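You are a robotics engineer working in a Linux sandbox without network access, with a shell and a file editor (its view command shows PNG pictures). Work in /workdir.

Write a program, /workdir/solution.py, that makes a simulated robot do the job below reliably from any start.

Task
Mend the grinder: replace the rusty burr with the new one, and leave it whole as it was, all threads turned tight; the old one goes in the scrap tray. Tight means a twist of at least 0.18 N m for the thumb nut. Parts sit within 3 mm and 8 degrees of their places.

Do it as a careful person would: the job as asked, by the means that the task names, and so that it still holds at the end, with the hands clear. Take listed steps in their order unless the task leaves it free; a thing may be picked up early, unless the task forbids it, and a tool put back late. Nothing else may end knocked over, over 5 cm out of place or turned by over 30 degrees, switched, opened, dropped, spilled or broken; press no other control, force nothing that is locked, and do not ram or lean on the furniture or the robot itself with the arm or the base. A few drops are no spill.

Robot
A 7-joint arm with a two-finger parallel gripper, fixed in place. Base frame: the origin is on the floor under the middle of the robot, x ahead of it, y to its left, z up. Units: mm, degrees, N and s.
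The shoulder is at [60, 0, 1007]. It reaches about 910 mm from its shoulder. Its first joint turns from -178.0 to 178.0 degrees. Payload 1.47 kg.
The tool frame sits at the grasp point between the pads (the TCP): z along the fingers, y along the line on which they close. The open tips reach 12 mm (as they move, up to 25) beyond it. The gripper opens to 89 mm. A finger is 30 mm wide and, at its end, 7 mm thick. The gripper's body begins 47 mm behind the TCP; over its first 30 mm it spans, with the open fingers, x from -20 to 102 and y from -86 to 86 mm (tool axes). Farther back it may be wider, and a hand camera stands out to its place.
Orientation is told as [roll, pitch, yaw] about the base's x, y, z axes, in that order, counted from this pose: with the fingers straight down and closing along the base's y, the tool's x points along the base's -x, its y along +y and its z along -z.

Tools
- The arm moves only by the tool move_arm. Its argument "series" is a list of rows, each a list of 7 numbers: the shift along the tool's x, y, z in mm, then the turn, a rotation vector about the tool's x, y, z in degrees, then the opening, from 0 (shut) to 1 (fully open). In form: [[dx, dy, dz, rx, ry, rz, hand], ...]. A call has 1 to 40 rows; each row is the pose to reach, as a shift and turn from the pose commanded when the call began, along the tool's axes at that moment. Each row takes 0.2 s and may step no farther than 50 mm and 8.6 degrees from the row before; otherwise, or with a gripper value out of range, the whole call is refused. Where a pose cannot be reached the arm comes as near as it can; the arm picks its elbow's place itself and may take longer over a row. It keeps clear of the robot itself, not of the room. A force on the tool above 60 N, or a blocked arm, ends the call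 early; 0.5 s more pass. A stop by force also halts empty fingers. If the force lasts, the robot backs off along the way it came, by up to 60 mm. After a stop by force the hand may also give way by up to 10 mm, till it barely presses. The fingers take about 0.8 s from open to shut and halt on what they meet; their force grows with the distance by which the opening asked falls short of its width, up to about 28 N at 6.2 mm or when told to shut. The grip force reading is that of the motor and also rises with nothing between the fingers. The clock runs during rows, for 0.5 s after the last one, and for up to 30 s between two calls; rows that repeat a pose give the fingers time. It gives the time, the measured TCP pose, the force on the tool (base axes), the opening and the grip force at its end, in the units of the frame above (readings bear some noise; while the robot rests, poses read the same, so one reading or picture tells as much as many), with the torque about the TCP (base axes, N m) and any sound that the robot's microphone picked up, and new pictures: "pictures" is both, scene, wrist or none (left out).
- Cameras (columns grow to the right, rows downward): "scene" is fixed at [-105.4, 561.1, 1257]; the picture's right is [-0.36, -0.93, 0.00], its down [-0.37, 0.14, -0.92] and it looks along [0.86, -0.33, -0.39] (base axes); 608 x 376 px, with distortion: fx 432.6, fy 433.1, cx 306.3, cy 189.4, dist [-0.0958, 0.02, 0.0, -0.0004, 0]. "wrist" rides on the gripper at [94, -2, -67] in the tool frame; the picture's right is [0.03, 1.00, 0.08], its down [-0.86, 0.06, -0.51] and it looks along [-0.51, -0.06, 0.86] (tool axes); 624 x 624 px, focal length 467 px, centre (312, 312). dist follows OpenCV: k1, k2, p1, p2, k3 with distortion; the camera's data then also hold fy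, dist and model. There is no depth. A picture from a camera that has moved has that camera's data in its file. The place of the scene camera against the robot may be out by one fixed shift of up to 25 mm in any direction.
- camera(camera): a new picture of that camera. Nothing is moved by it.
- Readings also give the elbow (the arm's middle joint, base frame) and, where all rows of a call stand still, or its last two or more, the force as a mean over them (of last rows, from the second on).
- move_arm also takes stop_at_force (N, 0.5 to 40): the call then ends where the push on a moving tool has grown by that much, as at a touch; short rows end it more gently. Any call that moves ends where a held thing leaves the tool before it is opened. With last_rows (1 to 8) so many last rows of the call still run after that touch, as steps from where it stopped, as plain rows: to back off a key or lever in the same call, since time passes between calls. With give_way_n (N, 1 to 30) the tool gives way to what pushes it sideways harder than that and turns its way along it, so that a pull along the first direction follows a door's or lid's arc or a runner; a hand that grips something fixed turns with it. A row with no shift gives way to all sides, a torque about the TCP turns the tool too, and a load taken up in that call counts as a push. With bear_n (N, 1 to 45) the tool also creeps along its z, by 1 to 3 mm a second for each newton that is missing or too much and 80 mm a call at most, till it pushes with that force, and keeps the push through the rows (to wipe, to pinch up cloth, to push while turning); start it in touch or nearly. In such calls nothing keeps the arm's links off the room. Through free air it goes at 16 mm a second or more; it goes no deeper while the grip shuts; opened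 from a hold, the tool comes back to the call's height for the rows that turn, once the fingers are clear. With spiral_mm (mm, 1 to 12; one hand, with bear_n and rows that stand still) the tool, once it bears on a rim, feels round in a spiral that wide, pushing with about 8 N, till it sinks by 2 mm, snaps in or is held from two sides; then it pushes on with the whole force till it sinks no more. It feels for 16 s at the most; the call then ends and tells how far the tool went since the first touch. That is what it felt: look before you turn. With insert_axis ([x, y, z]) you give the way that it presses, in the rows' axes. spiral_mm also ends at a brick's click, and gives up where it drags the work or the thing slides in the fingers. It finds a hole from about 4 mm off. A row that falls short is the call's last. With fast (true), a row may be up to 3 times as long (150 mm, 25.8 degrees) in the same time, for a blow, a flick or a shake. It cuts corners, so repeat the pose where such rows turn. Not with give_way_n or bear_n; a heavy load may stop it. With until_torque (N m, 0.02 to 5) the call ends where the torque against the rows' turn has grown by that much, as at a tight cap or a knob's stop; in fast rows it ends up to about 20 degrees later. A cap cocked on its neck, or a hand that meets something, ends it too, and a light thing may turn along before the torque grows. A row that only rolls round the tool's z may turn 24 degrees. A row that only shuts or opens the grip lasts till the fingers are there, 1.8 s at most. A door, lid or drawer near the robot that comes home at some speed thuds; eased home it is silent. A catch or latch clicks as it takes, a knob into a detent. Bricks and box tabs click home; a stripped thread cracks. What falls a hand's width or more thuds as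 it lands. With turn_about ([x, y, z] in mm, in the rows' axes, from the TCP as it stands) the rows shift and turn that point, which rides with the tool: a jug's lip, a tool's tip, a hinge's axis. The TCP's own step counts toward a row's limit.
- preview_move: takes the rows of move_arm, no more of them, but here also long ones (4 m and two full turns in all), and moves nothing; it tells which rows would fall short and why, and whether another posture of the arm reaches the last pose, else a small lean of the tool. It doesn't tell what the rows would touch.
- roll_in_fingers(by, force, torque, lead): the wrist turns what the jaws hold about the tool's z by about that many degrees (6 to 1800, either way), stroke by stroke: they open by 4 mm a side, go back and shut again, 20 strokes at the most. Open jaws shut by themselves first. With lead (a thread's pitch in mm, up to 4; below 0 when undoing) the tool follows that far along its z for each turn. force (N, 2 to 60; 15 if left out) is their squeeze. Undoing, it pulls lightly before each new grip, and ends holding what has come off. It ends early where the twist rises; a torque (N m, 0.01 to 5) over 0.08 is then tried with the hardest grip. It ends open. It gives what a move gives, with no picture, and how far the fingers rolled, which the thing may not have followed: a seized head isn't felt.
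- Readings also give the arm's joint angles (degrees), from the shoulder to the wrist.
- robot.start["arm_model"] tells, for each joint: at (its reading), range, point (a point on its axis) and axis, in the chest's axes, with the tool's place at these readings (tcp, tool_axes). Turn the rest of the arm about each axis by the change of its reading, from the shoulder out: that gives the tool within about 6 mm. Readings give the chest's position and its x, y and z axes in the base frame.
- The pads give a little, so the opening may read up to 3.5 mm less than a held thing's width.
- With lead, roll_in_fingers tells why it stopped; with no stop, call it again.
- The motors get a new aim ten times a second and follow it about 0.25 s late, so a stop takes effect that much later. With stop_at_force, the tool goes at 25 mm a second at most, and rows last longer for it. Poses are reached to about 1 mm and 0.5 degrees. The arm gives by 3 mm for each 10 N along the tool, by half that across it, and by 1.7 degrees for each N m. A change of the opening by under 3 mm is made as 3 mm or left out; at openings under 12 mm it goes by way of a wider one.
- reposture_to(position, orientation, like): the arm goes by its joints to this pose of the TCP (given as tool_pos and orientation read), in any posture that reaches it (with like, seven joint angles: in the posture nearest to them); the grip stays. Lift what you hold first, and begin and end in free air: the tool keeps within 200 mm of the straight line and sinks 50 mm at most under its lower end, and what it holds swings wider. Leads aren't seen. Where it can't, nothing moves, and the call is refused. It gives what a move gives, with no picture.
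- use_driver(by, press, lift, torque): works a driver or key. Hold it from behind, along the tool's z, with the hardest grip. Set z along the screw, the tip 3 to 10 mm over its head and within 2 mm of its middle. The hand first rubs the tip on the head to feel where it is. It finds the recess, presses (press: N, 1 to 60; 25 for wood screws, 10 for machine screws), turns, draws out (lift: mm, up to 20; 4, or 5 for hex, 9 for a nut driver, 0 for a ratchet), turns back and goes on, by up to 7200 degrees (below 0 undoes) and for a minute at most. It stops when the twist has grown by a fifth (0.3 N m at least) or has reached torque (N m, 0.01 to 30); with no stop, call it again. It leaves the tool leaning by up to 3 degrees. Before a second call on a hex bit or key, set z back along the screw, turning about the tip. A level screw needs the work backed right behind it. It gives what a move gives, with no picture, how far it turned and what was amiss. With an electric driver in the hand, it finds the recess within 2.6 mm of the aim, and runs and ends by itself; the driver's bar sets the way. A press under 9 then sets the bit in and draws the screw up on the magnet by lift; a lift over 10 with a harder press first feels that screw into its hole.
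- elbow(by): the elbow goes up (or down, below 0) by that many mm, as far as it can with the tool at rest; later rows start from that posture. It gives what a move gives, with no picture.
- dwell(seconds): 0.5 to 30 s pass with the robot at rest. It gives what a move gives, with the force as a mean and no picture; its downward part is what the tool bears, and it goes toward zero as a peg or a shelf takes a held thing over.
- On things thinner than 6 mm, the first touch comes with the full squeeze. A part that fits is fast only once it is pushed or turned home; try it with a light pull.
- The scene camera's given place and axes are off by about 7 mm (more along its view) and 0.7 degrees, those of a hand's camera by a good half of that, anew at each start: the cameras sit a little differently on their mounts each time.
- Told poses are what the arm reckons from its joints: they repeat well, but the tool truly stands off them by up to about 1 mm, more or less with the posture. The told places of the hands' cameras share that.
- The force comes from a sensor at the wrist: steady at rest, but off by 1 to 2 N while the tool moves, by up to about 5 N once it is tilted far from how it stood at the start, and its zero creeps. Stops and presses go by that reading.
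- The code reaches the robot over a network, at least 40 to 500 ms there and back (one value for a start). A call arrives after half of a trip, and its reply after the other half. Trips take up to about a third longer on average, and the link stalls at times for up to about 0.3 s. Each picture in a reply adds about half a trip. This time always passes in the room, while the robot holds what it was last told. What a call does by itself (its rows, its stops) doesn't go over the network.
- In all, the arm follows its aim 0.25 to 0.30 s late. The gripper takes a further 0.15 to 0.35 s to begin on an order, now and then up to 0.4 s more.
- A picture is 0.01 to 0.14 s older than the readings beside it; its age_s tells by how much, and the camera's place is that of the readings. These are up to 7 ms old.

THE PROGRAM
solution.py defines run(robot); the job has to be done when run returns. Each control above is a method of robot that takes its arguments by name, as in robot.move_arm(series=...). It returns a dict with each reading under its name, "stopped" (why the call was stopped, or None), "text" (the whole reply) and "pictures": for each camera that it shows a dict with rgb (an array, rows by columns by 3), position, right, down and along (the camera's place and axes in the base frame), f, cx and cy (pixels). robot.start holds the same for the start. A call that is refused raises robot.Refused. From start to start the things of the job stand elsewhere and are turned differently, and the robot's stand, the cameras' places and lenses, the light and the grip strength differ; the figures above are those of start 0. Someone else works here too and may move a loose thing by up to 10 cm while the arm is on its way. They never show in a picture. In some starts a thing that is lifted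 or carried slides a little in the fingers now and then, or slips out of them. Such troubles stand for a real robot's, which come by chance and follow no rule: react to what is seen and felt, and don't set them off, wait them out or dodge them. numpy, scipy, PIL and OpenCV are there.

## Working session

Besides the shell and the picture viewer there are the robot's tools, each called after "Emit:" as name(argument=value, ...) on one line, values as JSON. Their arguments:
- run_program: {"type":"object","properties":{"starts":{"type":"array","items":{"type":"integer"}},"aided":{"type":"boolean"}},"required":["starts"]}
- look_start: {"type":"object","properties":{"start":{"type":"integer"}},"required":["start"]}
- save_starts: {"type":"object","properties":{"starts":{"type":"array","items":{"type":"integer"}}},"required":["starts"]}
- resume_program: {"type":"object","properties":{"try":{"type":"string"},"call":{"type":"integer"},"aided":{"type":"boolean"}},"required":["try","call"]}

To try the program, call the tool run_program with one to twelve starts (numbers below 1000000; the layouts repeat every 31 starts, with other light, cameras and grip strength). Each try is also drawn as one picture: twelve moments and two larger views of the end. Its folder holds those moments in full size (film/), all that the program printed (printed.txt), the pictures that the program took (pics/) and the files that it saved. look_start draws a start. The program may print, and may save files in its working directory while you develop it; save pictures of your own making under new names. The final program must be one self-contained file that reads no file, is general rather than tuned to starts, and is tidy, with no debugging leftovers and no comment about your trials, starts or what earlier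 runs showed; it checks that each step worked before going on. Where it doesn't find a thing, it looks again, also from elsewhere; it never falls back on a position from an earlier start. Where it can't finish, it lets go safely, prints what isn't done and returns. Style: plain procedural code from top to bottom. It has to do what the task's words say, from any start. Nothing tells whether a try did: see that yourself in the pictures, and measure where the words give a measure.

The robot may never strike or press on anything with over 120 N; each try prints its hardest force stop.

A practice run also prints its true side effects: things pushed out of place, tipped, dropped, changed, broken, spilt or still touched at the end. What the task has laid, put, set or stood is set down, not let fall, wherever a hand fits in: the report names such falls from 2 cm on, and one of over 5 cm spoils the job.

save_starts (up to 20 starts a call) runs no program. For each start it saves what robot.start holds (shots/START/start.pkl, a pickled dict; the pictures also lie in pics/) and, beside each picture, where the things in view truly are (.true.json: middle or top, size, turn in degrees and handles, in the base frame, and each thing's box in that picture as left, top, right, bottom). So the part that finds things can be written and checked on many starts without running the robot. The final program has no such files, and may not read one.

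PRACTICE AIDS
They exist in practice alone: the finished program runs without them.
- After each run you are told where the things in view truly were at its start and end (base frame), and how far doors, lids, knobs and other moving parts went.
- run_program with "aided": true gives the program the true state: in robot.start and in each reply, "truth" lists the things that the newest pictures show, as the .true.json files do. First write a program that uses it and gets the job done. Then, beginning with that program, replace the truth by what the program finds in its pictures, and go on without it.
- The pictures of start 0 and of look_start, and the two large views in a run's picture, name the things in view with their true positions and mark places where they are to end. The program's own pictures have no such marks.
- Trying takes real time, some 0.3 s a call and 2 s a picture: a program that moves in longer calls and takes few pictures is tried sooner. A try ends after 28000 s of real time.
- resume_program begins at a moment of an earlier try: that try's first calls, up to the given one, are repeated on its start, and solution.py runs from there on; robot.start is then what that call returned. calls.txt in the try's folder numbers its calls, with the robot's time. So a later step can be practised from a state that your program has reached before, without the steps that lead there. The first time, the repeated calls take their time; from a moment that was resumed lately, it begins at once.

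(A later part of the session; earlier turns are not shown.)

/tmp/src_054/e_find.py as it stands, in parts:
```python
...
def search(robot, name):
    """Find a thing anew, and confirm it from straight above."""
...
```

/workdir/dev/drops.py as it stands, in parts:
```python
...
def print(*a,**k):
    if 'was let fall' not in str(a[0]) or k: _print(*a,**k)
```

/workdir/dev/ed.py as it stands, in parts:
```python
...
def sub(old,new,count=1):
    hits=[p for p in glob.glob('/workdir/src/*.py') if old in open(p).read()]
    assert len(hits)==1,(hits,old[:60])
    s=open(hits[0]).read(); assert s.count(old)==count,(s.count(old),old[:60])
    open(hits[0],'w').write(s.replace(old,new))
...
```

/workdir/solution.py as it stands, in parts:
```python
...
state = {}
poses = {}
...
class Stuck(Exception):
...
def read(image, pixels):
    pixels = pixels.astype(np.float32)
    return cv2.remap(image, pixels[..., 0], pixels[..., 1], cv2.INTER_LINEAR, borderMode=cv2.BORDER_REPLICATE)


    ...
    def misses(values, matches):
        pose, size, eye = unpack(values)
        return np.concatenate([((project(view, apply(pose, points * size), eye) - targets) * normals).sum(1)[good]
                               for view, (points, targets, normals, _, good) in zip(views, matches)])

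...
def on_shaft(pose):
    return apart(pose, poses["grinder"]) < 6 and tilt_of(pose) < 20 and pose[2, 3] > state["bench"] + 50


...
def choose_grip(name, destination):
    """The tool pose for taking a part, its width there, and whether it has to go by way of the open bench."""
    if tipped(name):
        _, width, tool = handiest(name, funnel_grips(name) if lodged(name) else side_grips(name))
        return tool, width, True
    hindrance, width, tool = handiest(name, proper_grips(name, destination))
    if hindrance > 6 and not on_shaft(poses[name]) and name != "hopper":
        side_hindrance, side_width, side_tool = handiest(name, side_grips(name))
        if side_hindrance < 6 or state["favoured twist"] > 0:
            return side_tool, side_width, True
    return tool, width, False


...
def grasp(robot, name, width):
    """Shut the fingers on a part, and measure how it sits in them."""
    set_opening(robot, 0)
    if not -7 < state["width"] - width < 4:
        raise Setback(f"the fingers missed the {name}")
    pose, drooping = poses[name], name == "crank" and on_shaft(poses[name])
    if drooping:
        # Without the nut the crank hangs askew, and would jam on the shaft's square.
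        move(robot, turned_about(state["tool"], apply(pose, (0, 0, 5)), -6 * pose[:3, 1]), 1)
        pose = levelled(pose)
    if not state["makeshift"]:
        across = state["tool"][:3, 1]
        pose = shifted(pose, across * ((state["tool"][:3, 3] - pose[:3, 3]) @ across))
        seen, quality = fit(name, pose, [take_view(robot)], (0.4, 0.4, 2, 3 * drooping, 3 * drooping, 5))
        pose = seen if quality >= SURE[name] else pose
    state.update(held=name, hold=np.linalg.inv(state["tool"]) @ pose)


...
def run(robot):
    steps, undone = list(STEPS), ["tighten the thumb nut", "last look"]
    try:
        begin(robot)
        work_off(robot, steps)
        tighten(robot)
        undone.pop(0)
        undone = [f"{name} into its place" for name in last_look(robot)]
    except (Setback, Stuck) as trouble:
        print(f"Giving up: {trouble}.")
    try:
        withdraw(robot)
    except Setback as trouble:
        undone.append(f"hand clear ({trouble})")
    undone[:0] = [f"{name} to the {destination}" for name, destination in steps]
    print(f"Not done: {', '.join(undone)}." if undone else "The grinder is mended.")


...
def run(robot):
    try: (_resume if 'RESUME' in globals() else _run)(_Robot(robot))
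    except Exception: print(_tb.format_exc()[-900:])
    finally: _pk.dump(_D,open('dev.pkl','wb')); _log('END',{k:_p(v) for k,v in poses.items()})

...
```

```bash
cd /workdir && cat src/e_find.py
```

```text
# ---------------------------------------------------------------- finding things

def take_view(robot):
    reply = send(robot, [state["tool"]], pictures="wrist")
    return make_view(reply["pictures"]["wrist"], state["tool"], state["width"])


def looking_down(place, distance):
    """The tool pose from which the camera looks straight down on a place."""
    outward = heading(bearing(place - SHOULDER))
    eye = frame(place + UP * distance, np.column_stack([np.cross(outward, UP), -outward, -UP]))
    return eye @ np.linalg.inv(state["bracket"] @ state["mount"])


def look_down(robot, place, distance):
    """A picture of a place from above, past whatever the hand holds."""
    if state["held"]:
        place = place - 0.25 * distance * heading(bearing(place - SHOULDER))
    travel(robot, cleared(looking_down(place, distance), state["width"], 20))
    return take_view(robot)


def on_bench(place):
    """Whether a place is near enough to the grinder to be on the same bench."""
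    return "grinder" not in poses or apart(frame(place), poses["grinder"]) < 700


def sweep(robot):
    """Pictures from above of all that the arm can reach, but for the place of the scene camera's stand."""
    stand = frame(robot.start["pictures"]["scene"]["position"])
    for radius, angles in ((550, (10, 40, 70)), (720, (70, 45, 20, -5)), (550, (-20, -50, -80, 95))):
        for place in (SHOULDER + radius * heading(angle) for angle in angles):
            tool = within_reach(looking_down(place, 280))
            if on_bench(place) and apart(tool, stand) > 240 and unwind(robot, tool):
                yield take_view(robot)


def lumps(view):
    """A mask of what may be the new burr: thick grey things that are not known yet, or light ones on the plate."""
    known = hidden_by(view, {name: pose for name, pose in poses.items() if name != "new burr"})
    size = 16 * view["f"][0] / (eye_of(view)[2, 3] - state["bench"])
    grey = np.uint8(ndimage.binary_fill_holes(view["grey"]) & (known == 0))
    grey = cv2.erode(cv2.morphologyEx(grey, cv2.MORPH_OPEN, disc(size + 14)), disc(7))
    if set(stacked()) - {"new burr"}:
        return grey
    plate, light = np.zeros_like(known), view["colour"].min(2)
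    cover(plate, project(view, corners_of("grinder", poses["grinder"])[1]), 0)
    shiny = plate & (np.abs(light - np.median(np.append(light[plate > 0], 0))) > 0.12)
    shiny = cv2.morphologyEx(shiny, cv2.MORPH_CLOSE, disc(size / 3))
    return grey | cv2.dilate(cv2.morphologyEx(shiny, cv2.MORPH_OPEN, disc(size * 1.2)), disc(size / 3))


def claimed(view, name):
    """A mask of the grinder's wooden sides and of the other loose parts, whose colours may run into this thing's."""
    body, top = np.zeros((2, *view["size"]), np.uint8)
    base, plate = corners_of("grinder", poses["grinder"])[:2]
    cover(body, project(view, np.vstack([base, plate])), 4)
    cover(top, project(view, plate), 0)
    loose = SEATS.keys() & poses.keys() - {name, "hopper", *stacked()}
    parts = hidden_by(view, {other: poses[other] for other in loose})
    return cv2.dilate(parts | body, disc(19)) if name == "tray" else parts | (body > top)


def patches(view, name):
    """The outlines, in pixels, of the patches of a picture that have this thing's colour."""
    cues, found = view["cues"], {}
    brass = (cues["brass"] > 0.28) & (cues["red"] > 0.08) & (cues["red"] < 0.9 * cues["brass"])
    masks = {"tray": view["steel"], "thumb nut": brass, "grinder": brass, "hopper": cues["green"] > 0.2,
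             "rusty burr": cues["red"] > 0.25, "crank": (cues["red"] > 0.35) & (cues["brass"] < 0.35)}
    mask = masks[name] if name in masks else lumps(view)
    mask = cv2.medianBlur((mask & (hidden_by(view, {}) == 0)).astype(np.uint8), 3)
    mask = cv2.morphologyEx(mask, cv2.MORPH_CLOSE, np.ones((7, 7), np.uint8))
    for part in [mask] if name in ("grinder", "hopper") else [mask, np.uint8(mask > claimed(view, name))]:
        for contour in cv2.findContours(part, cv2.RETR_LIST, cv2.CHAIN_APPROX_NONE)[0]:
            whole = 2 < contour.min() and np.all(contour < np.array(view["size"][::-1]) - 3)
            if cv2.contourArea(contour, True) < -10 and (whole or name == "hopper"):
                found[cv2.boundingRect(contour)] = contour[:, 0].astype(np.float32)
    return list(found.values())


def bare_round(view, contour):
    """The share of bare bench in a ring round a patch."""
    inner, outer = np.zeros((2, *view["size"]), np.uint8)
    cover(inner, contour, 10)
    cover(outer, contour, 20)
    return float(np.mean(view["bare"][outer > inner]))


def floor_at(name, place):
    """The height of what a loose part would lie on here. The nut may also lodge in the hopper's funnel."""
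    ledges = [("grinder", (61, 61), PLATE), ("tray", (57, 44), TRAY_FLOOR)] if name in SEATS else []
    for other, half, height in [("hopper", (31, 31), 41)] * (name == "thumb nut") + ledges:
        if other in poses and np.all(np.abs(apply(np.linalg.inv(poses[other]), place)[:2]) / state["scale"] < half):
            return poses[other][2, 3] + height * state["scale"]
    return state["bench"]


def seat_of(name, yaw):
    return upright(poses["grinder"][:3, 3] + UP * SEATS[name] * state["scale"], yaw)


def gap_under(name):
    return poses[name][2, 3] - seat_of(name, 0)[2, 3]


def on_shaft(pose):
    return apart(pose, poses["grinder"]) < 6 and tilt_of(pose) < 20 and pose[2, 3] > state["bench"] + 50


def stacked():
    """The parts that sit on the shaft."""
    return [name for name in SEATS if name in poses and name != state["held"] and on_shaft(poses[name])]


def above(name, pose):
    """The other things that may hide this one from the camera."""
    others = {other: place for other, place in poses.items() if other != name and place[2, 3] > pose[2, 3] + 10}
    return {**others, "shaft": poses["grinder"]} if "burr" in name else others


def refit(name, guess, views, doubt):
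    """Fit a resting thing that may be off the guess by about this many millimetres."""
    threaded = name in SEATS and on_shaft(guess)
    if threaded:
        tilt = 5 if name == "crank" else 0
        slack = (0.3, 0.3, doubt, tilt, tilt, 4 * doubt)
    elif tilt_of(guess) > 20:
        slack = (doubt, doubt, 1, 6, 6, 4 * doubt)
    else:
        slack = (doubt, doubt, name == "hopper", 0, 0, 4 * doubt)
    distance = np.linalg.norm(eye_of(views[-1])[:3, 3] - guess[:3, 3])
    reach = max(6, round(doubt * views[-1]["f"][0] / distance))
    pose, quality = fit(name, guess, views, slack, above(name, guess), (reach, max(reach // 2, 4), 3))
    if not threaded:
        pose[2, 3] += foot_of(name, guess) - foot_of(name, pose)
    return pose, quality


def guesses(name, view):
    """Poses in which a thing may rest, given the patches of its colour."""
    anchor, least, most = (np.array(value) * state["scale"] for value in PATCHES[name])
    if name in SEATS and ("burr" not in name or set(stacked()) <= {name}):
        for gap in (0, 9):
            yield from (shifted(seat_of(name, yaw), UP * gap) for yaw in range(0, 360, YAW_STEPS.get(name, 360)))
    for contour in patches(view, name):
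        for floor in {floor_at(name, point_at(view, contour.mean(0), state["bench"] + z)) for z in range(10, 140, 40)}:
            patch = point_at(view, contour, floor + anchor[2])[:, :2].astype(np.float32)
            middle, radius = cv2.minEnclosingCircle(patch)
            middle = np.array([*middle, floor + anchor[2]])
            if not least < 2 * radius < most or cv2.contourArea(patch) < 1.2 * radius ** 2:
                continue
            if any(np.linalg.norm(apply(poses[other], PATCHES[other][0]) - middle) < 25
                   for other in SEATS.keys() & poses.keys() - {name, "hopper"} if not on_shaft(poses[other])):
                continue
            charted = state["bare"][tuple(cells_of(middle[None])[0])]
            amid_bench = floor > state["bench"] or charted or bare_round(view, contour) > 0.25
            if not on_bench(middle) or name in SEATS and not (floor_at(name, middle) == floor and amid_bench):
                continue
            for tipping in [] if name in SEATS and on_shaft(frame(middle)) else [(0, 0, 0)] + TIPPED.get(name, []):
                for yaw in range(0, 360, YAW_STEPS.get(name, 30 if any(tipping) else 360)):
                    pose = frame(axes=turn(UP * yaw) @ turn(tipping))
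                    pose[2, 3] = floor - foot_of(name, pose)
                    mark = apply(pose, anchor)
                    yield shifted(pose, point_at(view, project(view, middle), mark[2]) - mark)


def keep(name, pose):
    """Store a pose, turned as before where that looks the same. The grinder takes along what sits on its shaft."""
    if name in ("grinder", "hopper") and tilt_of(pose) < 20:
        yaw = bearing(poses[name][:3, 0])
        pose = upright(pose[:3, 3], yaw + wrap(bearing(pose[:3, 0]) - yaw, 90 if name == "grinder" else 180))
    if name == "grinder":
        for part in stacked():
            poses[part] = pose @ np.linalg.inv(poses[name]) @ poses[part]
    poses[name] = pose


def spot_tray(view):
    for contour in patches(view, "tray"):
        rim = point_at(view, contour, state["bench"] + 22)[:, :2].astype(np.float32)
        middle, sides, yaw = cv2.minAreaRect(rim)
        if 80 < min(sides) < 135 and 108 < max(sides) < 168 and bare_round(view, contour) > 0.55:
            poses["tray"] = upright((*middle, state["bench"]), yaw + 90 * (sides[1] > sides[0]))
            return True
    return False


def spot(name, *views):
    """Search whole pictures for a thing; keep its pose and tell whether it was there."""
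    if name == "tray":
        return any(spot_tray(view) for view in views)
    best, top = None, SURE[name]
    for view in views:
        for guess in guesses(name, view):
            pose, quality = refit(name, guess, [view], 7)
            quality -= 0.12 * (tilt_of(guess) > 20)
            if quality > top:
                best, top = pose, quality
    if best is not None:
        keep(name, best)
    return best is not None


def track(name, view, doubt=3.0):
    """Tell whether a thing is still about where it was, and refine its pose."""
    if name == "tray":
        return spot_tray(view)
    pose, quality = refit(name, poses[name], [view], doubt)
    found = quality >= SURE[name] and apart(pose, poses[name]) < 3 * doubt
    if found:
        keep(name, pose)
    return found


def middle_of(name):
    corners = np.vstack(corners_of(name, poses[name]))
    return (corners.min(0) + corners.max(0)) / 2


def lookouts(robot, name):
    """Pictures in which to search for a thing: round its last place, then of the whole bench."""
    if name in poses:
        place = np.append(middle_of(name)[:2], state["bench"])
        yield look_down(robot, place, 420)
        for angle in (90, 180, 270, 0):
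            yield look_down(robot, place + 130 * heading(bearing(place - SHOULDER) + angle), 420)
    yield from sweep(robot)


def search(robot, name):
    """Find a thing anew, and confirm it from straight above."""
    for view in lookouts(robot, name):
        if spot(name, view):
            place = middle_of(name)
            if spot(name, look_down(robot, place, 280)) and np.linalg.norm(middle_of(name) - place) < 110:
                return
    if name in poses:
        poses[name] = upright((*poses[name][:2, 3], state["bench"]), bearing(poses[name][:3, 0]))
    raise Stuck(f"the {name} is nowhere to be seen")


def check_lie(robot, name):
    """See on which face the round part under the camera lies, with the help of a second picture from aslant."""
    views, choices = [take_view(robot)], []
    travel(robot, cleared(hand_at(middle_of(name) + UP * 55), state["width"]))
    views.append(take_view(robot))
    for guess in (poses[name], *guesses(name, views[0])):
        if apart(guess, poses[name]) < 40 and not on_shaft(guess):
            tilt = 6 * (tilt_of(guess) > 20)
            pose, quality = fit(name, guess, views, (7, 7, 2, tilt, tilt, 28), above(name, guess), (18, 9, 3))
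            # Upside down, the nut has the outline of an upright one, and shows its hole as well.
            choices.append((quality + 0.08 * (name == "thumb nut" and tilt_of(pose) > 160) + 0.03 * (tilt == 0), pose))
    _, pose = max(choices, key=lambda choice: choice[0])
    if max(tilt_of(pose), tilt_of(poses[name])) > 20:
        poses[name] = shifted(pose, UP * (foot_of(name, poses[name]) - foot_of(name, pose)))


def inspect(robot, name, twist=0.0, doubt=3.0):
    """Take a close look at a thing; tell whether it was where it was expected, and else find it."""
    if name in SEATS and on_shaft(poses[name]):
        travel(robot, hand_at(poses["grinder"][:3, 3] + UP * (190 * state["scale"] + 42), twist))
        view = take_view(robot)
        if not track("grinder", view):
            search(robot, "grinder")
            return False
    else:
        view = look_down(robot, middle_of(name), 280 if name == "tray" else 170)
    if track(name, view, doubt):
        return True
    if not spot(name, view):
        search(robot, name)
    return False


# ---------------------------------------------------------------- the first look round

def spot_grinder(view):
    """The grinder's rough pose from a single picture, with the hopper's size as the measure of its distance."""
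    fits = []
    for contour in patches(view, "hopper"):
        middle, radius = cv2.minEnclosingCircle(contour)
        depth = 48 * view["f"][0] / radius
        if 200 < depth < 900:
            rim = apply(eye_of(view), np.append((middle - view["centre"]) / view["f"], 1) * depth)
            fits += [fit("grinder with hopper", upright(rim - UP * 131, yaw), [view], (20, 20, 30, 0, 0, 20),
                         reaches=(20, 10, 5, 3)) for yaw in (0, 30, 60)]
    pose, quality = max(fits, key=lambda found: found[1], default=(None, 0.0))
    return pose if quality > 0.62 else None


def calibrate(robot, pose):
    """Measure the grinder's pose and size and the camera's mount together, from several sides."""
    views, whole = [], "grinder with hopper"
    state.update(mount=np.eye(4), scale=1.0, calibrated=False)
    for distance, twist in ((450, None), (370, None), (255, 0), (245, 110), (240, -110)):
        place = pose[:3, 3]
        move(robot, looking_down(place, distance) if twist is None else hand_at(place + UP * distance, twist))
        views.append(take_view(robot))
        pose, quality = fit(whole, pose, views, (15, 15, 30, 0, 0, 5), None, (30, 16, 8, 4),
                            0.04, (3, 3, 3, 0.4, 0.4, 0.4))
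        if fit(whole, pose, views[-1:], (1, 1, 1, 0, 0, 1))[1] < 0.45:
            return None
    state.update(calibrated=True, bench=pose[2, 3])
    poses["grinder"] = pose
    poses["thumb nut"] = seat_of("thumb nut", 0)
    poses["crank"], _ = max((refit("crank", seat_of("crank", yaw), views[:2], 7) for yaw in range(0, 360, 15)),
                            key=lambda found: found[1])
    pose, quality = fit(whole, pose, views, (10, 10, 10, 0, 0, 5), above("grinder", pose), (5, 3, 3),
                        0.03, (5, 5, 5, 0.6, 0.6, 0.6))
    poses["grinder"], state["bench"] = pose, pose[2, 3]
    poses["hopper"], _ = max((refit("hopper", seat_of("hopper", yaw), views, 2) for yaw in range(0, 180, 10)),
                             key=lambda found: found[1])
    poses["thumb nut"], _ = refit("thumb nut", seat_of("thumb nut", 0), views, 3)
    poses["rusty burr"] = seat_of("rusty burr", 0)
    for name in ("hopper", "crank"):
        yaw = bearing(poses[name][:3, 0]) - bearing(pose[:3, 0])
        state["yaws"][name] = yaw - wrap(yaw, 90) * (abs(wrap(yaw, 90)) < 12)
    return views if quality > 0.7 else None


def chart(views):
    """Map the bare bench, and note where paper stands."""
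    cells = np.dstack([CELLS, np.full(CELLS.shape[:2], state["bench"])])
    bare, paper = np.zeros((2, *CELLS.shape[:2]), bool)
    for view in views:
        pixels = project(view, cells)
        inside = np.all((pixels > 4) & (pixels < np.array(view["size"][::-1]) - 5), axis=2)
        bare |= inside & (read(view["bare"].astype(np.float32), pixels) > 0.5)
        paper |= inside & (read(view["paper"].astype(np.float32), pixels) > 0.5)
    state["bare"] = ndimage.binary_closing(bare, iterations=3)
    paper &= ~state["bare"] & (np.linalg.norm(CELLS - poses["tray"][:2, 3], axis=2) > 90)
    heights = np.minimum(2 * CELL * ndimage.distance_transform_edt(~state["bare"]), 200)
    state["paper"] = np.float32(ndimage.binary_dilation(paper, iterations=6) * (state["bench"] + 30 + heights))


def survey(robot):
    """Find the grinder, the new burr, the tray and the free room on the bench."""
    views, close = [], None
    for view in sweep(robot):
        views.append(view)
        if len(views) >= 3:
            rough = (spot_grinder(seen) for seen in (views if len(views) == 3 else views[-1:]))
            close = next(filter(None, (calibrate(robot, pose) for pose in rough if pose is not None)), None)
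            if close:
                break
    if not close:
        raise Setback("the grinder is nowhere to be seen")
    views += close[:2]
    for name in ("tray", "new burr"):
        if not spot(name, *views):
            search(robot, name)
    chart(views)
```

```bash
cd /workdir && cat src/c_fit.py; cat dev/build.sh; cat dev/ed.py
```

```text
# ---------------------------------------------------------------- fitting shapes to pictures

def fingertip(width):
    """How far the tips reach beyond the TCP at this opening."""
    return float(np.interp(width, [0, 22, 40, 53, 71, 89], [24.6, 25.3, 24.2, 22.5, 18.5, 12.3]))


def finger_pieces(width):
    tip, pieces = fingertip(width), []
    for side in (-1, 1):
        pad, back, knuckle, link = side * (width / 2 + np.array([0, 7.5, 15, 42]))
        pieces.append(box((-15, 15), (pad, back), (tip, tip - 40)))
        pieces.append(box((-15, 15), (pad, knuckle), (tip - 17, tip - 50)))
        pieces.append(np.vstack([box((-17, 17), (pad, knuckle + side * 3), (tip - 38,)),
                                 box((-17, 17), (side * 5, link), (-55,))]))
    return pieces


def surfaces(colour):
    """Masks of the bare bench, of paper, of other grey things, and of the rough grey of steel."""
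    sharp, soft = colour.mean(2), cv2.GaussianBlur(colour, (0, 0), 2)
    light = soft.mean(2) + 0.02
    tint = np.ptp(soft, axis=2) / light
    rough = cv2.GaussianBlur(np.abs(sharp - cv2.GaussianBlur(sharp, (0, 0), 3)), (0, 0), 2) / light
    grey = (tint < 0.2) & (light > 0.5)
    rough -= 1.3 * np.median(np.append(rough[grey], 0.005))
    labels, _ = ndimage.label(ndimage.binary_opening(grey & (rough < 0.011), iterations=3))
    bare = labels == 1 + np.argmax(np.bincount(labels.ravel(), minlength=2)[1:])
    coloured = ndimage.binary_opening(tint > 0.3, iterations=4)
    return {"bare": bare, "paper": (labels > 0) & ~bare & (light > 1.1), "grey": ~bare & ~coloured,
            "steel": (rough > 0.018) & ~ndimage.binary_dilation(coloured, iterations=8)}


def make_view(picture, tool, width):
    """Turn a wrist picture into maps of the cues that tell the things apart, with the bench top as grey."""
    rgb = cv2.GaussianBlur(np.asarray(picture["rgb"], np.float32), (0, 0), 0.7)
    sample = rgb[::6, ::6].reshape(-1, 3)
    balanced = sample / state["grey"]
    plain = (balanced.min(1) > 0.75 * balanced.max(1)) & (balanced.mean(1) > 0.55)
    if plain.mean() > 0.05:
        state["grey"] = np.median(sample[plain], axis=0)
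    colour = (rgb / state["grey"]).astype(np.float32)
    r, g, b = np.moveaxis(colour, 2, 0)
    green = np.clip((np.minimum(g, 1.5 * b) - r) / (g + r + 0.12), 0, 0.3)
    cues = {"dark": -np.minimum(np.maximum(r, g), 1.2), "shade": -2 * g, "any": (r + g + b) / 2,
            "green": 2 * green, "not green": -2 * green,
            "brass": np.clip((np.minimum(g, 1.1 * r) - b) / (g + b + 0.12), 0, 0.5) * 1.5,
            "red": np.clip((r - g) / (r + g + 0.12), 0, 0.35) * 2,
            "rust": np.clip((r - g) / (r + g + 0.6), 0, 0.15) * 4}
    axes = Rotation.from_matrix(np.column_stack([picture["right"], picture["down"], picture["along"]])).as_matrix()
    return {"colour": colour, "cues": cues, **surfaces(colour), "told": frame(picture["position"], axes),
            "f": np.array([picture["f"], picture.get("fy", picture["f"])]), "tool": tool, "width": width,
            "centre": np.array([picture["cx"], picture["cy"]]) - 0.5, "size": rgb.shape[:2]}


def eye_of(view):
    return view["told"] @ state["mount"]


def project(view, points, mount=None):
    eye = eye_of(view) if mount is None else view["told"] @ mount
    local = (points - eye[:3, 3]) @ eye[:3, :3]
    return view["centre"] + view["f"] * local[..., :2] / np.maximum(local[..., 2:], 5.0)


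def point_at(view, pixels, height):
    """Where the rays through pixels meet the level plane at this height."""
    eye = eye_of(view)
    rays = ((np.asarray(pixels) - view["centre"]) / view["f"]) @ eye[:3, :2].T + eye[:3, 2]
    return eye[:3, 3] + rays * (height - eye[2, 3]) / rays[..., 2:]


def read(image, pixels):
    pixels = pixels.astype(np.float32)
    return cv2.remap(image, pixels[..., 0], pixels[..., 1], cv2.INTER_LINEAR, borderMode=cv2.BORDER_REPLICATE)


def cover(mask, pixels, margin):
    hull = cv2.convexHull(np.round(np.clip(pixels, -5000, 5000)).astype(np.int32))
    cv2.fillConvexPoly(mask, hull, 1)
    if margin:
        cv2.polylines(mask, [hull], True, 1, 2 * margin)


def disc(width):
    return cv2.getStructuringElement(cv2.MORPH_ELLIPSE, (2 * int(width / 2) + 1,) * 2)


def corners_of(name, pose):
    return [apply(pose, corners * state["scale"]) for corners, _, hides in SHAPES[name] if hides]


def foot_of(name, pose):
    return min(corners[:, 2].min() for corners in corners_of(name, pose))


def hidden_by(view, others):
    """The pixels that the fingers and some other things, given by name and pose, cover."""
    mask = np.zeros(view["size"], np.uint8)
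    for corners in finger_pieces(view["width"]):
        cover(mask, project(view, apply(view["tool"], corners)), 3 if state["calibrated"] else 20)
    for name, pose in others.items():
        for corners in corners_of(name, pose):
            cover(mask, project(view, corners), 5)
    return mask


def outline(view, name, pose, hidden):
    """The visible edges of a thing: for each piece its cue, and points in the thing's frame, pixels and normals."""
    hidden, edges = hidden.copy(), []
    eye_level = (np.linalg.inv(pose) @ eye_of(view))[2, 3] / state["scale"]
    pieces = [(project(view, apply(pose, piece[0] * state["scale"])), *piece) for piece in SHAPES[name]]
    while pieces:
        pixels, corners, cue, hides = pieces.pop()
        if cue and (hides or (eye_level - corners[0, 2]) * corners[0, 2] >= 0):
            order = cv2.convexHull(pixels.astype(np.float32), returnPoints=False)[:, 0]
            order = np.append(order, order[0])
            sides = np.diff(pixels[order], axis=0)
            lengths = np.linalg.norm(sides, axis=1) + 1e-9
            run = np.append(0, np.cumsum(lengths))
            marks = np.arange(1.5, run[-1], 3.0)
            side = np.searchsorted(run, marks) - 1
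            points = np.column_stack([np.interp(marks, run, corners[order, k]) for k in range(3)])
            spots = project(view, apply(pose, points * state["scale"]))
            normals = sides[side][:, ::-1] * [1, -1] / lengths[side, None]
            # The nut is all of one colour, so that its pieces show no edges against each other.
            blank = hidden.copy()
            for behind in pieces if name == "thumb nut" and hides else []:
                cover(blank, behind[0], 0)
            seen = np.all((spots > 4) & (spots < np.array(view["size"][::-1]) - 5), axis=1)
            seen[seen] = blank[tuple(np.round(spots[seen]).astype(int).T[::-1])] == 0
            if seen.any():
                edges.append((cue, points[seen], spots[seen], normals[seen]))
        if hides:
            cover(hidden, pixels, 2 * (name != "thumb nut"))
    return edges


def match_edges(view, name, pose, hidden, reach):
    """Search across the outline for the picture's edges: points, matched pixels, normals, offsets, success."""
    steps, found = np.arange(-reach - 2, reach + 2.01, 0.5), []
    for cue, points, spots, normals in outline(view, name, pose, hidden):
        profile = read(view["cues"][cue], spots[:, None] + steps[None, :, None] * normals[:, None])
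        profile = ndimage.gaussian_filter1d(profile, 1.2, axis=1, mode="nearest")
        drop = profile[:, :-6] - profile[:, 6:]
        drop = np.abs(drop) if cue == "any" else drop
        best = 1 + np.argmax(drop[:, 1:-1] * (1 - 0.4 * (steps[4:-4] / reach) ** 2), axis=1)
        before, peak, after = (drop[np.arange(len(best)), best + k] for k in (-1, 0, 1))
        bend = np.minimum(before - 2 * peak + after, -1e-6)
        offsets = steps[3:-3][best] + 0.5 * np.clip((before - after) / (2 * bend), -1.5, 1.5)
        found.append((points, spots + normals * offsets[:, None], normals, offsets, peak > 0.07))
    if not found:
        return np.zeros((0, 3)), np.zeros((0, 2)), np.zeros((0, 2)), np.zeros(0), np.zeros(0, bool)
    return tuple(np.concatenate(column) for column in zip(*found))


def fit(name, guess, views, slack, others=None, reaches=(12, 6, 3), scale_slack=0.0, mount_slack=(0,) * 6):
    """Refine a thing's pose on its edges; return it and the share of its outline that the pictures bear out.

    slack says how far the guess may be off: along and about the base's axes, with 0 for what is known.
    The common scale of the parts and the camera's mount are refined too where they are given slack.
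    """
    spread = np.array([*slack, scale_slack, *mount_slack], float)
    free = np.flatnonzero(spread)
    scale, mount, values = state["scale"], state["mount"], np.zeros(len(free))
    masks = [hidden_by(view, others or {}) for view in views]

    def unpack(values):
        change = np.zeros(len(spread))
        change[free] = values * spread[free]
        return (frame(guess[:3, 3] + change[:3], turn(change[3:6]) @ guess[:3, :3]),
                scale * (1 + change[6]), mount @ frame(change[7:10], turn(change[10:])))

    def misses(values, matches):
        pose, size, eye = unpack(values)
        return np.concatenate([((project(view, apply(pose, points * size), eye) - targets) * normals).sum(1)[good]
                               for view, (points, targets, normals, _, good) in zip(views, matches)])

    pose = guess
    for reach in reaches:
        matches = [match_edges(view, name, pose, mask, reach) for view, mask in zip(views, masks)]
        for _ in range(4):
            miss = misses(values, matches)
            slopes = np.column_stack([(misses(values + step, matches) - miss) / 1e-3
                                      for step in 1e-3 * np.eye(len(free))])
            weighted = slopes.T / (1 + (miss / (0.25 * reach)) ** 2) / 4
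            values = values - np.linalg.solve(weighted @ slopes + np.eye(len(free)), weighted @ miss + values)
        pose, state["scale"], state["mount"] = unpack(values)
    total = sum(len(match[0]) for match in matches)
    allowed = max(1.3, 0.8 * views[-1]["f"][0] / np.linalg.norm(eye_of(views[-1])[:3, 3] - pose[:3, 3]))
    return pose, float(np.sum(np.abs(misses(values, matches)) < allowed)) / max(total, 35)


#!/bin/bash
cd /workdir
cat src/*.py > solution.py
if [ "$1" != "final" ]; then cat dev/wrap.py $@ >> solution.py; fi
python3 -m py_compile solution.py && wc -l solution.py
import glob
def sub(old,new,count=1):
    hits=[p for p in glob.glob('/workdir/src/*.py') if old in open(p).read()]
    assert len(hits)==1,(hits,old[:60])
    s=open(hits[0]).read(); assert s.count(old)==count,(s.count(old),old[:60])
    open(hits[0],'w').write(s.replace(old,new))
def fn(name,new):
    """replace a whole top-level function"""
    hits=[p for p in glob.glob('/workdir/src/*.py') if f'def {name}(' in open(p).read()]
    assert len(hits)==1,(hits,name)
    s=open(hits[0]).read(); a=s.index(f'def {name}('); b=s.find('\n\n\n',a); b=len(s) if b<0 else b+3
    open(hits[0],'w').write(s[:a]+(new.strip('\n')+('\n\n\n' if name!='run' else '\n') if new else '')+s[b:])
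```

```bash
cd /workdir && ls runs | tail -14; ls runs/054_*92* | head -20; grep -n "Moving\|Trying\|Giving\|Not done" runs/054_*92*/printed.txt | head -40; cat dev/wrap.py
```

```text
053_start96
053_start97
054_start100
054_start101
054_start102
054_start103
054_start104
054_start88
054_start91
054_start92
054_start96
054_start97
054_start98
054_start99
calls.txt
dev.pkl
film
film.png
log.txt
moves.txt
pics
printed.txt
solution.py
4:Moving the new burr first: the hand has no room at the rusty burr.
5:Trying again: the fingers don't get down beside the new burr.
6:Trying again: the fingers don't get down beside the new burr.
7:Trying again: the fingers don't get down beside the new burr.
8:Trying again: the fingers don't get down beside the new burr.
9:Trying again: the fingers don't get down beside the new burr.
10:Trying again: the fingers don't get down beside the new burr.
11:Trying again: the fingers don't get down beside the new burr.
12:Trying again: the fingers don't get down beside the new burr.
13:Trying again: the fingers don't get down beside the new burr.
14:Trying again: the fingers don't get down beside the new burr.
15:Trying again: the fingers don't get down beside the new burr.
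16:Trying again: the fingers don't get down beside the new burr.
17:Trying again: the fingers don't get down beside the new burr.
18:Trying again: the fingers don't get down beside the new burr.
19:Trying again: the fingers don't get down beside the new burr.
20:Trying again: the fingers don't get down beside the new burr.
21:Trying again: the fingers don't get down beside the new burr.
22:Trying again: the fingers don't get down beside the new burr.
23:Giving up: the new burr could not be brought to the open bench.
24:Not done: new burr to the open bench, rusty burr to the tray, new burr to the shaft, hopper to the shaft, crank to the shaft, thumb nut to the shaft, tighten the thumb nut, last look.


# ======== dev logging ========
import pickle as _pk, time as _tm, traceback as _tb
np.set_printoptions(precision=1,suppress=True,linewidth=200)
_L=open('log.txt','w'); _D={'fits':[],'views':[],'snaps':[]}; _C={'q':0,'n':0,'truth':{},'depth':0}
def _log(*a): print('%3d %5.0f'%(_C['n'],state.get('reply',{}).get('clock',0)),'  '*_C['depth'],*a,file=_L); _L.flush()
def _p(p): return '(%.1f %.1f %.1f y%.1f t%.1f)'%(*p[:3,3],bearing(p[:3,0]),tilt_of(p))
class _Robot:
    def __init__(s,r): s._r=r; s.start=r.start; s.Refused=r.Refused
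    def __getattr__(s,n):
        f=getattr(s._r,n)
        def g(**k):
            try: r=f(**k)
            except s.Refused as e:
                _C['n']+=1; _log('REFUSED',n,e); raise
            _C['n']+=1
            for t in r.get('truth') or []: _C['truth'][t['name']]=dict(t,n=_C['n'])
            if 'tool_pos' in r:
                print('%3d %5.0f'%(_C['n'],r['clock']),n,len(k.get('series',[])),{a:b for a,b in k.items() if a!='series'},r['tool_pos'],r['orientation'],'F',r['contact_force'],'T',r['ft_torque'],'w',r['gripper_width'],'J',[round(x) for x in r['joint angles']],r['stopped'] or '',file=_M); _M.flush()
            if n=='roll_in_fingers': _log('roll',k,r['stopped'],r['tool_pos'],r['orientation'],[l for l in r['text'].split('\n') if l.split(':')[0] not in ('clock','tool_pos','orientation','joint angles','elbow','chest position','chest axes','grasp_force',"joints allow a turn about the tool's z of")])
            elif 'sound' in r.get('text',''): _log('sound',[l for l in r['text'].split('\n') if 'sound' in l])
            return r
        return g
_M=open('moves.txt','w')
def _truth(name):
    t=_C['truth'].get({'grinder':'coffee grinder','tray':'scrap tray'}.get(name,name))
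    return '' if not t or t['n']<_C['n']-1 else 'TRUE %s z%s y%s t%s'%(t['centre'][:2],t['foot_top_z'][0],t['yaw'],t['tilt'])
def _wrap(fn,post=None,pre=False):
    f=globals()[fn]
    def g(*a,**k):
        args=[x for x in a if isinstance(x,str)]
        if pre: _log('>',fn,*args); _C['depth']+=1
        try: r=f(*a,**k)
        except Setback as e:
            if pre: _log('SETBACK',e)
            raise
        finally:
            if pre: _C['depth']-=1
        if post: post(a,r)
        return r
    globals()[fn]=g
def _snap(a,r): _D['snaps'].append((_C['n'],[x for x in a if isinstance(x,str)],_pk.dumps(({k:v for k,v in state.items() if k!='reply'},poses))))
def _view(a,r):
    r['id']=len(_D['views']); _D['views'].append((_C['n'],{k:v for k,v in a[0].items() if k!='rgb'},a[1],a[2],state['grey'].copy()))
def _fit(a,r): _C['q']=r[1]; _D['fits'].append((_C['n'],a[0],a[1],[v['id'] for v in a[2]],r[0],r[1],state['mount'],state['scale'],a[4] if len(a)>4 else None))
def _hold():
    h=state['hold']; return 'hold %s %s'%(h[:3,3],turn_vector(h[:3,:3]@turn(-UP*(bearing(h[0,:3])*-1))@np.diag([1.,-1,-1])))
_wrap('make_view',_view); _wrap('fit',_fit)
_wrap('track',lambda a,r:_log('track',a[0],r,'q%.2f'%_C['q'],_p(poses[a[0]]),_truth(a[0])))
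_wrap('spot',lambda a,r:_log('spot',a[0],r,_p(poses[a[0]]) if r else '',_truth(a[0])))
_wrap('calibrate',lambda a,r:_log('calibrate',r is not None,'s%.3f'%state['scale'],state['mount'][:3,3],turn_vector(state['mount'][:3,:3]),{k:_p(v) for k,v in poses.items()},_truth('thumb nut'),_truth('grinder')))
_wrap('grasp',lambda a,r:_log('grasp',a[1],'w',state['width'],'q%.2f'%_C['q'],_hold(),_truth(a[1])))
_wrap('check_hold',lambda a,r:_log('check_hold','q%.2f'%_C['q'],_hold(),_p(poses[state['held']]),_truth(state['held'])))
_wrap('check_lie',lambda a,r:_log('check_lie',a[1],_p(poses[a[1]]),'top %.0f'%bearing(poses[a[1]][:3,2]),'up %.2f tipped %.2f'%tuple(max([f[5] for f in _D['fits'] if f[0]==_C['n'] and (tilt_of(f[4])>20)==t] or [0]) for t in (0,1)),_truth(a[1])))
_wrap('feel',lambda a,r:_log('feel',r,'tool-target',state['tool'][:3,3]-a[1][:3,3],'F',state['reply']['contact_force']))
for _n in ('stand_up','last_look','search','thread_on','set_down','free_the_hand','tighten'): _wrap(_n,None,True)
for _n in ('transfer','survey'): _wrap(_n,_snap,True)
_run=run
def _resume(robot):
    import base64,zlib
    _,SCENE,n,k,blob=min(RESUME,key=lambda r:np.linalg.norm(np.array(r[0])-robot.start['tool_pos'])); st,ps=_pk.loads(zlib.decompress(base64.b64decode(blob))); state.update({'cramped':False,'favoured twist':0}); state.update(st); poses.update(ps); _C['n']=n
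    robot.start['pictures']['scene']={'position':SCENE}
    note(robot.start); _D['snaps']=[None]*(k+1)
    if 'experiment' in globals() and not experiment(robot): return
    try:
        if STEPS[k:]: work_off(robot,STEPS[k:])
        tighten(robot); print(last_look(robot)); withdraw(robot)
    except (Setback,Stuck) as e: print('Giving up',e); withdraw(robot)
def run(robot):
    try: (_resume if 'RESUME' in globals() else _run)(_Robot(robot))
    except Exception: print(_tb.format_exc()[-900:])
    finally: _pk.dump(_D,open('dev.pkl','wb')); _log('END',{k:_p(v) for k,v in poses.items()})
```

```bash
cd /workdir && grep -n "transfer new burr open" runs/054_start92/log.txt; awk '/transfer new burr open/{f=1} f' runs/054_start92/log.txt | head -30 | cut -c1-200; cat dev/c; cat dev/vv.py
```

```text
96:203   366  > transfer new burr open bench
203   366  > transfer new burr open bench
207   371    track new burr True q0.73 (457.9 362.2 734.7 y11.9 t0.0) TRUE [459.0, 363.0] z736.0 y6.0 t0
212   379    check_lie new burr (457.9 362.2 734.7 y11.9 t0.0) top 0 up 0.67 tipped 0.51 TRUE [459.0, 363.0] z736.0 y6.0 t0
218   390    feel True tool-target [0.5 1.1 0.9] F [-0.4, 0.0, 0.2]
218   390    > free_the_hand
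220   393    > search new burr
222   398      spot new burr True (458.2 363.0 734.7 y-11.8 t0.0) TRUE [459.0, 363.0] z736.0 y6.0 t0
224   400      spot new burr True (458.2 362.3 734.7 y44.9 t0.0) TRUE [459.0, 363.0] z736.0 y6.0 t0
226   402    track new burr True q0.70 (458.0 362.1 734.7 y44.4 t0.0) TRUE [459.0, 363.0] z736.0 y6.0 t0
231   411    check_lie new burr (458.0 362.1 734.7 y44.4 t0.0) top 0 up 0.66 tipped 0.50 TRUE [459.0, 363.0] z736.0 y6.0 t0
237   421    feel False tool-target [-0.5 -0.6  0.3] F [-0.2, 0.6, 1.4]
238   423    feel True tool-target [-1.  -0.6  7.3] F [-1.4, -0.7, 4.6]
238   423    > free_the_hand
240   425    > search new burr
242   430      spot new burr True (458.6 362.7 734.7 y-11.9 t0.0) TRUE [459.0, 363.0] z736.0 y6.0 t0
244   432      spot new burr True (458.0 362.4 734.7 y-35.7 t0.0) TRUE [459.0, 363.0] z736.0 y6.0 t0
246   435    track new burr True q0.69 (458.0 361.9 734.7 y-34.4 t0.0) TRUE [459.0, 363.0] z736.0 y6.0 t0
251   443    check_lie new burr (458.0 361.9 734.7 y-34.4 t0.0) top 0 up 0.65 tipped 0.60 TRUE [459.0, 363.0] z736.0 y6.0 t0
257   454    feel True tool-target [-0.4  0.6  0.7] F [-0.9, 0.2, 0.7]
257   454    > free_the_hand
259   457    > search new burr
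261   461      spot new burr True (453.1 360.4 754.8 y-155.9 t109.5) TRUE [459.0, 363.0] z736.0 y6.0 t0
263   464      spot new burr True (458.2 362.2 734.7 y-26.0 t0.0) TRUE [459.0, 363.0] z736.0 y6.0 t0
265   466    track new burr True q0.71 (457.6 361.9 734.7 y-27.0 t0.0) TRUE [459.0, 363.0] z736.0 y6.0 t0
270   475    check_lie new burr (457.6 361.9 734.7 y-27.0 t0.0) top 0 up 0.67 tipped 0.58 TRUE [459.0, 363.0] z736.0 y6.0 t0
276   486    feel False tool-target [ 0.4 -0.1  0.4] F [-0.3, 0.9, 1.5]
277   487    feel True tool-target [0.4 0.2 7.3] F [-0.8, -0.2, 2.4]
277   487    > free_the_hand
279   490    > search new burr
281   494      spot new burr True (458.6 362.6 734.7 y-4.3 t0.0) TRUE [459.0, 363.0] z736.0 y6.0 t0
#!/bin/bash
sed 's/move_arm //; s/{}//; s/stop_at_force/sf/; s/, /,/g; s/{.position.*like.: \[[^]]*\]}//; s/{.pictures.: .wrist.}/pic/' | cut -c1-${1:-150}
exec(open('/workdir/dev/off.py').read())
reset(); ims=[]
for a in sys.argv[1:]:
    if '_start' in a: D=load_run('/workdir/runs/'+a); continue
    v=view_at(D,int(a)); im=draw(v,{},hide=False); im=cv2.resize(im[60:560,62:562],(380,380),interpolation=cv2.INTER_AREA); cv2.putText(im,a,(3,14),0,0.5,(0,255,255)); ims.append(im)
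mont(ims,4,'/tmp/m.png')
```

```bash
cd /workdir && sed -n '213,220p;235,240p' runs/054_start92/moves.txt | dev/c 190; python3 dev/vv.py 054_start92 207 212 222 224; tail -1 runs/054_start92/log.txt
```

```text
213   383 15  [450.2,367.1,866.6] [-0.4,44.7,147.0] F [-0.6,0.1,-0.3] T [0.0,-0.07,0.03] w 46.0 J [75,23,-18,113,-47,56,122] 
214   385 3  [449.2,367.1,799.4] [-0.1,45.0,147.2] F [-0.9,0.4,-0.3] T [-0.02,-0.1,0.03] w 46.0 J [74,31,-18,113,-50,50,128] 
215   385 1  [449.2,367.1,799.3] [0.5,45.3,147.7] F [-0.6,0.1,-0.2] T [0.01,-0.06,0.03] w 46.0 J [74,32,-18,113,-49,51,128] 
216   386 1  [450.2,367.2,799.4] [0.0,45.0,147.3] F [-0.5,0.2,-0.1] T [0.0,-0.04,0.01] w 46.0 J [74,31,-18,113,-49,50,128] 
217   387 2  [450.2,367.2,799.5] [0.0,45.0,147.3] F [-0.6,0.2,-0.2] T [0.0,-0.05,0.02] w 46.0 J [74,31,-18,113,-49,50,128] 
218   390 12 {'sf': 4} [450.2,368.5,767.5] [0.0,44.9,147.3] F [-0.4,0.0,0.2] T [0.02,0.0,0.03] w 46.0 J [74,36,-18,112,-50,48,131] stopped in row 12: the force on the tool changed by as much
219   392 2  [450.2,368.5,767.5] [0.0,44.9,147.3] F [-0.5,0.1,-0.2] T [0.01,-0.04,0.03] w 55.4 J [74,36,-18,112,-50,48,131] 
220   393 3  [449.5,367.6,798.5] [0.0,44.8,147.3] F [-0.6,0.2,-0.4] T [-0.01,-0.08,0.02] w 55.4 J [74,31,-18,113,-50,50,128] 
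235   417 1  [450.7,368.2,799.6] [-0.4,44.9,147.3] F [-0.8,0.1,-0.1] T [0.01,-0.06,0.04] w 46.8 J [82,33,-27,114,-44,47,125] 
236   418 2  [450.6,368.2,799.7] [-0.4,44.8,147.3] F [-0.7,0.2,-0.1] T [0.01,-0.06,0.03] w 46.8 J [82,33,-27,114,-44,47,125] 
237   421 12 {'sf': 4} [449.4,366.7,766.9] [0.4,44.6,147.9] F [-0.2,0.6,1.4] T [0.08,0.06,-0.03] w 46.8 J [81,37,-26,113,-44,44,127] 
238   423 9 {'sf': 3} [448.9,366.7,766.9] [0.0,44.5,147.3] F [-1.4,-0.7,4.6] T [0.25,0.33,0.16] w 46.8 J [81,37,-26,113,-44,44,128] stopped in row 4: the force on the tool changed by as much
239   424 2  [449.7,366.7,767.1] [0.1,44.8,147.4] F [-0.3,-0.4,2.1] T [0.15,0.13,0.07] w 55.8 J [81,37,-26,113,-44,44,128] 
240   425 3  [449.1,366.4,798.0] [0.2,45.2,147.4] F [-0.8,0.1,-0.4] T [0.01,-0.09,0.04] w 55.8 J [82,33,-27,114,-44,47,126] 
542   931  END {'grinder': '(551.2 460.5 734.7 y54.3 t0.0)', 'thumb nut': '(311.8 587.0 747.9 y-162.4 t90.8)', 'crank': '(597.9 116.8 753.9 y7.4 t90.2)', 'hopper': '(342.1 451.8 734.7 y144.2 t0.0)', 'rusty burr': '(491.5 326.1 755.4 y-111.8 t114.5)', 'tray': '(566.8 287.3 734.7 y29.1 t0.0)', 'new burr': '(457.7 361.9 734.7 y32.5 t0.0)'}
```

View /tmp/m.png

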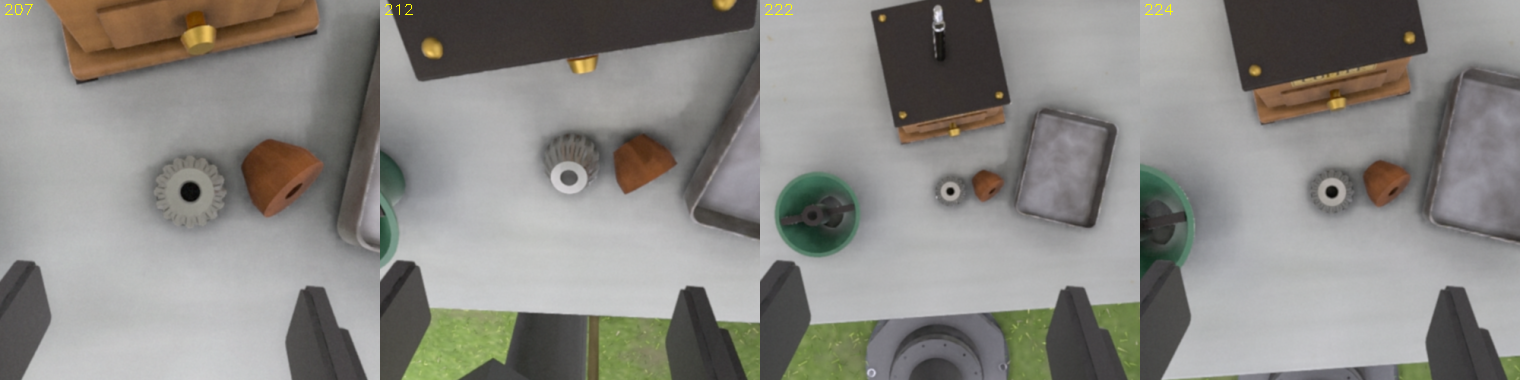

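```bash
cd /workdir && cat > dev/t17.py <<'E'
import glob,re,sys,collections,numpy as np
W={"thumb nut":26,"crank":20,"hopper":21,"rusty burr":37,"new burr":37}
R=collections.defaultdict(list)
for p in sorted(glob.glob('runs/0[3-5]*/log.txt')):
    s=None
    for l in open(p):
        m=re.search(r'calibrate True s([\d.]+)',l)
        if m: s=float(m.group(1))
        m=re.search(r'grasp (.*) w ([\d.]+) q([\d.]+) hold \[(.*?)\] \[(.*?)\]',l)
        if m and s: R[m.group(1)].append(round(float(m.group(2))-W[m.group(1)]*s))
for k,v in R.items(): print(k,sorted(collections.Counter(v).items()))
E
python3 dev/t17.py; grep -h "check_hold" runs/0[3-5]*/log.txt | grep -o "q0\.[0-9]" | sort | uniq -c
```

```text
crank [(-10, 1), (-2, 143), (-1, 7), (4, 1), (5, 4), (6, 14)]
hopper [(-1, 8), (0, 46), (1, 110), (27, 7), (29, 2)]
rusty burr [(-2, 12), (-1, 34), (0, 52), (1, 3)]
new burr [(-7, 2), (-6, 1), (-2, 5), (-1, 45), (0, 51)]
thumb nut [(-2, 30), (-1, 22), (0, 26), (1, 4), (2, 1)]
      1 q0.0
      1 q0.1
      1 q0.2
      2 q0.3
      5 q0.4
     10 q0.5
     13 q0.6
     51 q0.7
    143 q0.8
    258 q0.9
```

```bash
cd /workdir && python3 - <<'E'
exec(open('dev/ed.py').read())
sub('''    if hindrance > 6 and not on_shaft(poses[name]) and name != "hopper":''','''    if hindrance > (0 if state["favoured twist"] else 6) and not on_shaft(poses[name]) and name != "hopper":''')
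sub('''    if not -7 < state["width"] - width < 4:''','''    if not -7 < state["width"] - width < 3:''')
sub('''    except (Setback, Stuck) as trouble:
        print(f"Giving up''','''    except (Setback, Stuck, ValueError, cv2.error) as trouble:
        print(f"Giving up''')
sub('''    undone[:0] = [f"{name} to the {destination}" for name, destination in steps]''','''    undone[:0] = [f"{name} to the {destination}" for name, destination in dict.fromkeys(steps)]''')
E
dev/build.sh final; awk 'length>120' solution.py; python3 - <<'E'
import ast,re,collections
s=open('/workdir/solution.py').read(); t=ast.parse(s)
names=[n.name for n in t.body if isinstance(n,(ast.FunctionDef,ast.ClassDef))]
for n in t.body:
    if isinstance(n,ast.Assign):
        for x in ast.walk(n.targets[0]):
            if isinstance(x,ast.Name): names.append(x.id)
for n in names:
    if len(re.findall(r'\b'+n+r'\b',s))<2: print('unused',n)
import builtins
for f in [n for n in t.body if isinstance(n,ast.FunctionDef)]:
    st={x.id for x in ast.walk(f) if isinstance(x,ast.Name) and isinstance(x.ctx,ast.Store)}|{a.arg for x in ast.walk(f) if isinstance(x,ast.arguments) for a in x.args+x.kwonlyargs+[y for y in (x.vararg,x.kwarg) if y]}|{x.name for x in ast.walk(f) if isinstance(x,(ast.ExceptHandler,ast.FunctionDef)) and x.name and x is not f}
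    ld={x.id for x in ast.walk(f) if isinstance(x,ast.Name) and isinstance(x.ctx,ast.Load)}
    if st-ld-{'_'}: print(f.name,'unused',st-ld-{'_'})
    if ld-st-set(names)-set(dir(builtins))-{'np','cv2','ndimage','Rotation'}: print(f.name,'undefined',ld-st-set(names)-set(dir(builtins)))
    if st&set(names): print(f.name,'shadows',st&set(names))
E
rm -rf /tmp/src_055; cp -r src /tmp/src_055
```

```text
1535 solution.py
outline shadows {'run'}
fit shadows {'miss'}
```

```bash
cd /workdir && python3 - <<'E'
exec(open('dev/ed.py').read())
sub('''            run = np.append(0, np.cumsum(lengths))
            marks = np.arange(1.5, run[-1], 3.0)
            side = np.searchsorted(run, marks) - 1
            points = np.column_stack([np.interp(marks, run, corners[order, k]) for k in range(3)])''','''            way = np.append(0, np.cumsum(lengths))
            marks = np.arange(1.5, way[-1], 3.0)
            side = np.searchsorted(way, marks) - 1
            points = np.column_stack([np.interp(marks, way, corners[order, k]) for k in range(3)])''')
sub('''            miss = misses(values, matches)
            slopes = np.column_stack([(misses(values + step, matches) - miss) / 1e-3
                                      for step in 1e-3 * np.eye(len(free))])
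            weighted = slopes.T / (1 + (miss / (0.25 * reach)) ** 2) / 4
            values = values - np.linalg.solve(weighted @ slopes + np.eye(len(free)), weighted @ miss + values)''','''            errors = misses(values, matches)
            slopes = np.column_stack([(misses(values + step, matches) - errors) / 1e-3
                                      for step in 1e-3 * np.eye(len(free))])
            weighted = slopes.T / (1 + (errors / (0.25 * reach)) ** 2) / 4
            values = values - np.linalg.solve(weighted @ slopes + np.eye(len(free)), weighted @ errors + values)''')
E
dev/build.sh final; rm -rf /tmp/src_055; cp -r src /tmp/src_055; grep -n "open(\|truth\|pickle" solution.py
```

```text
1535 solution.py
```

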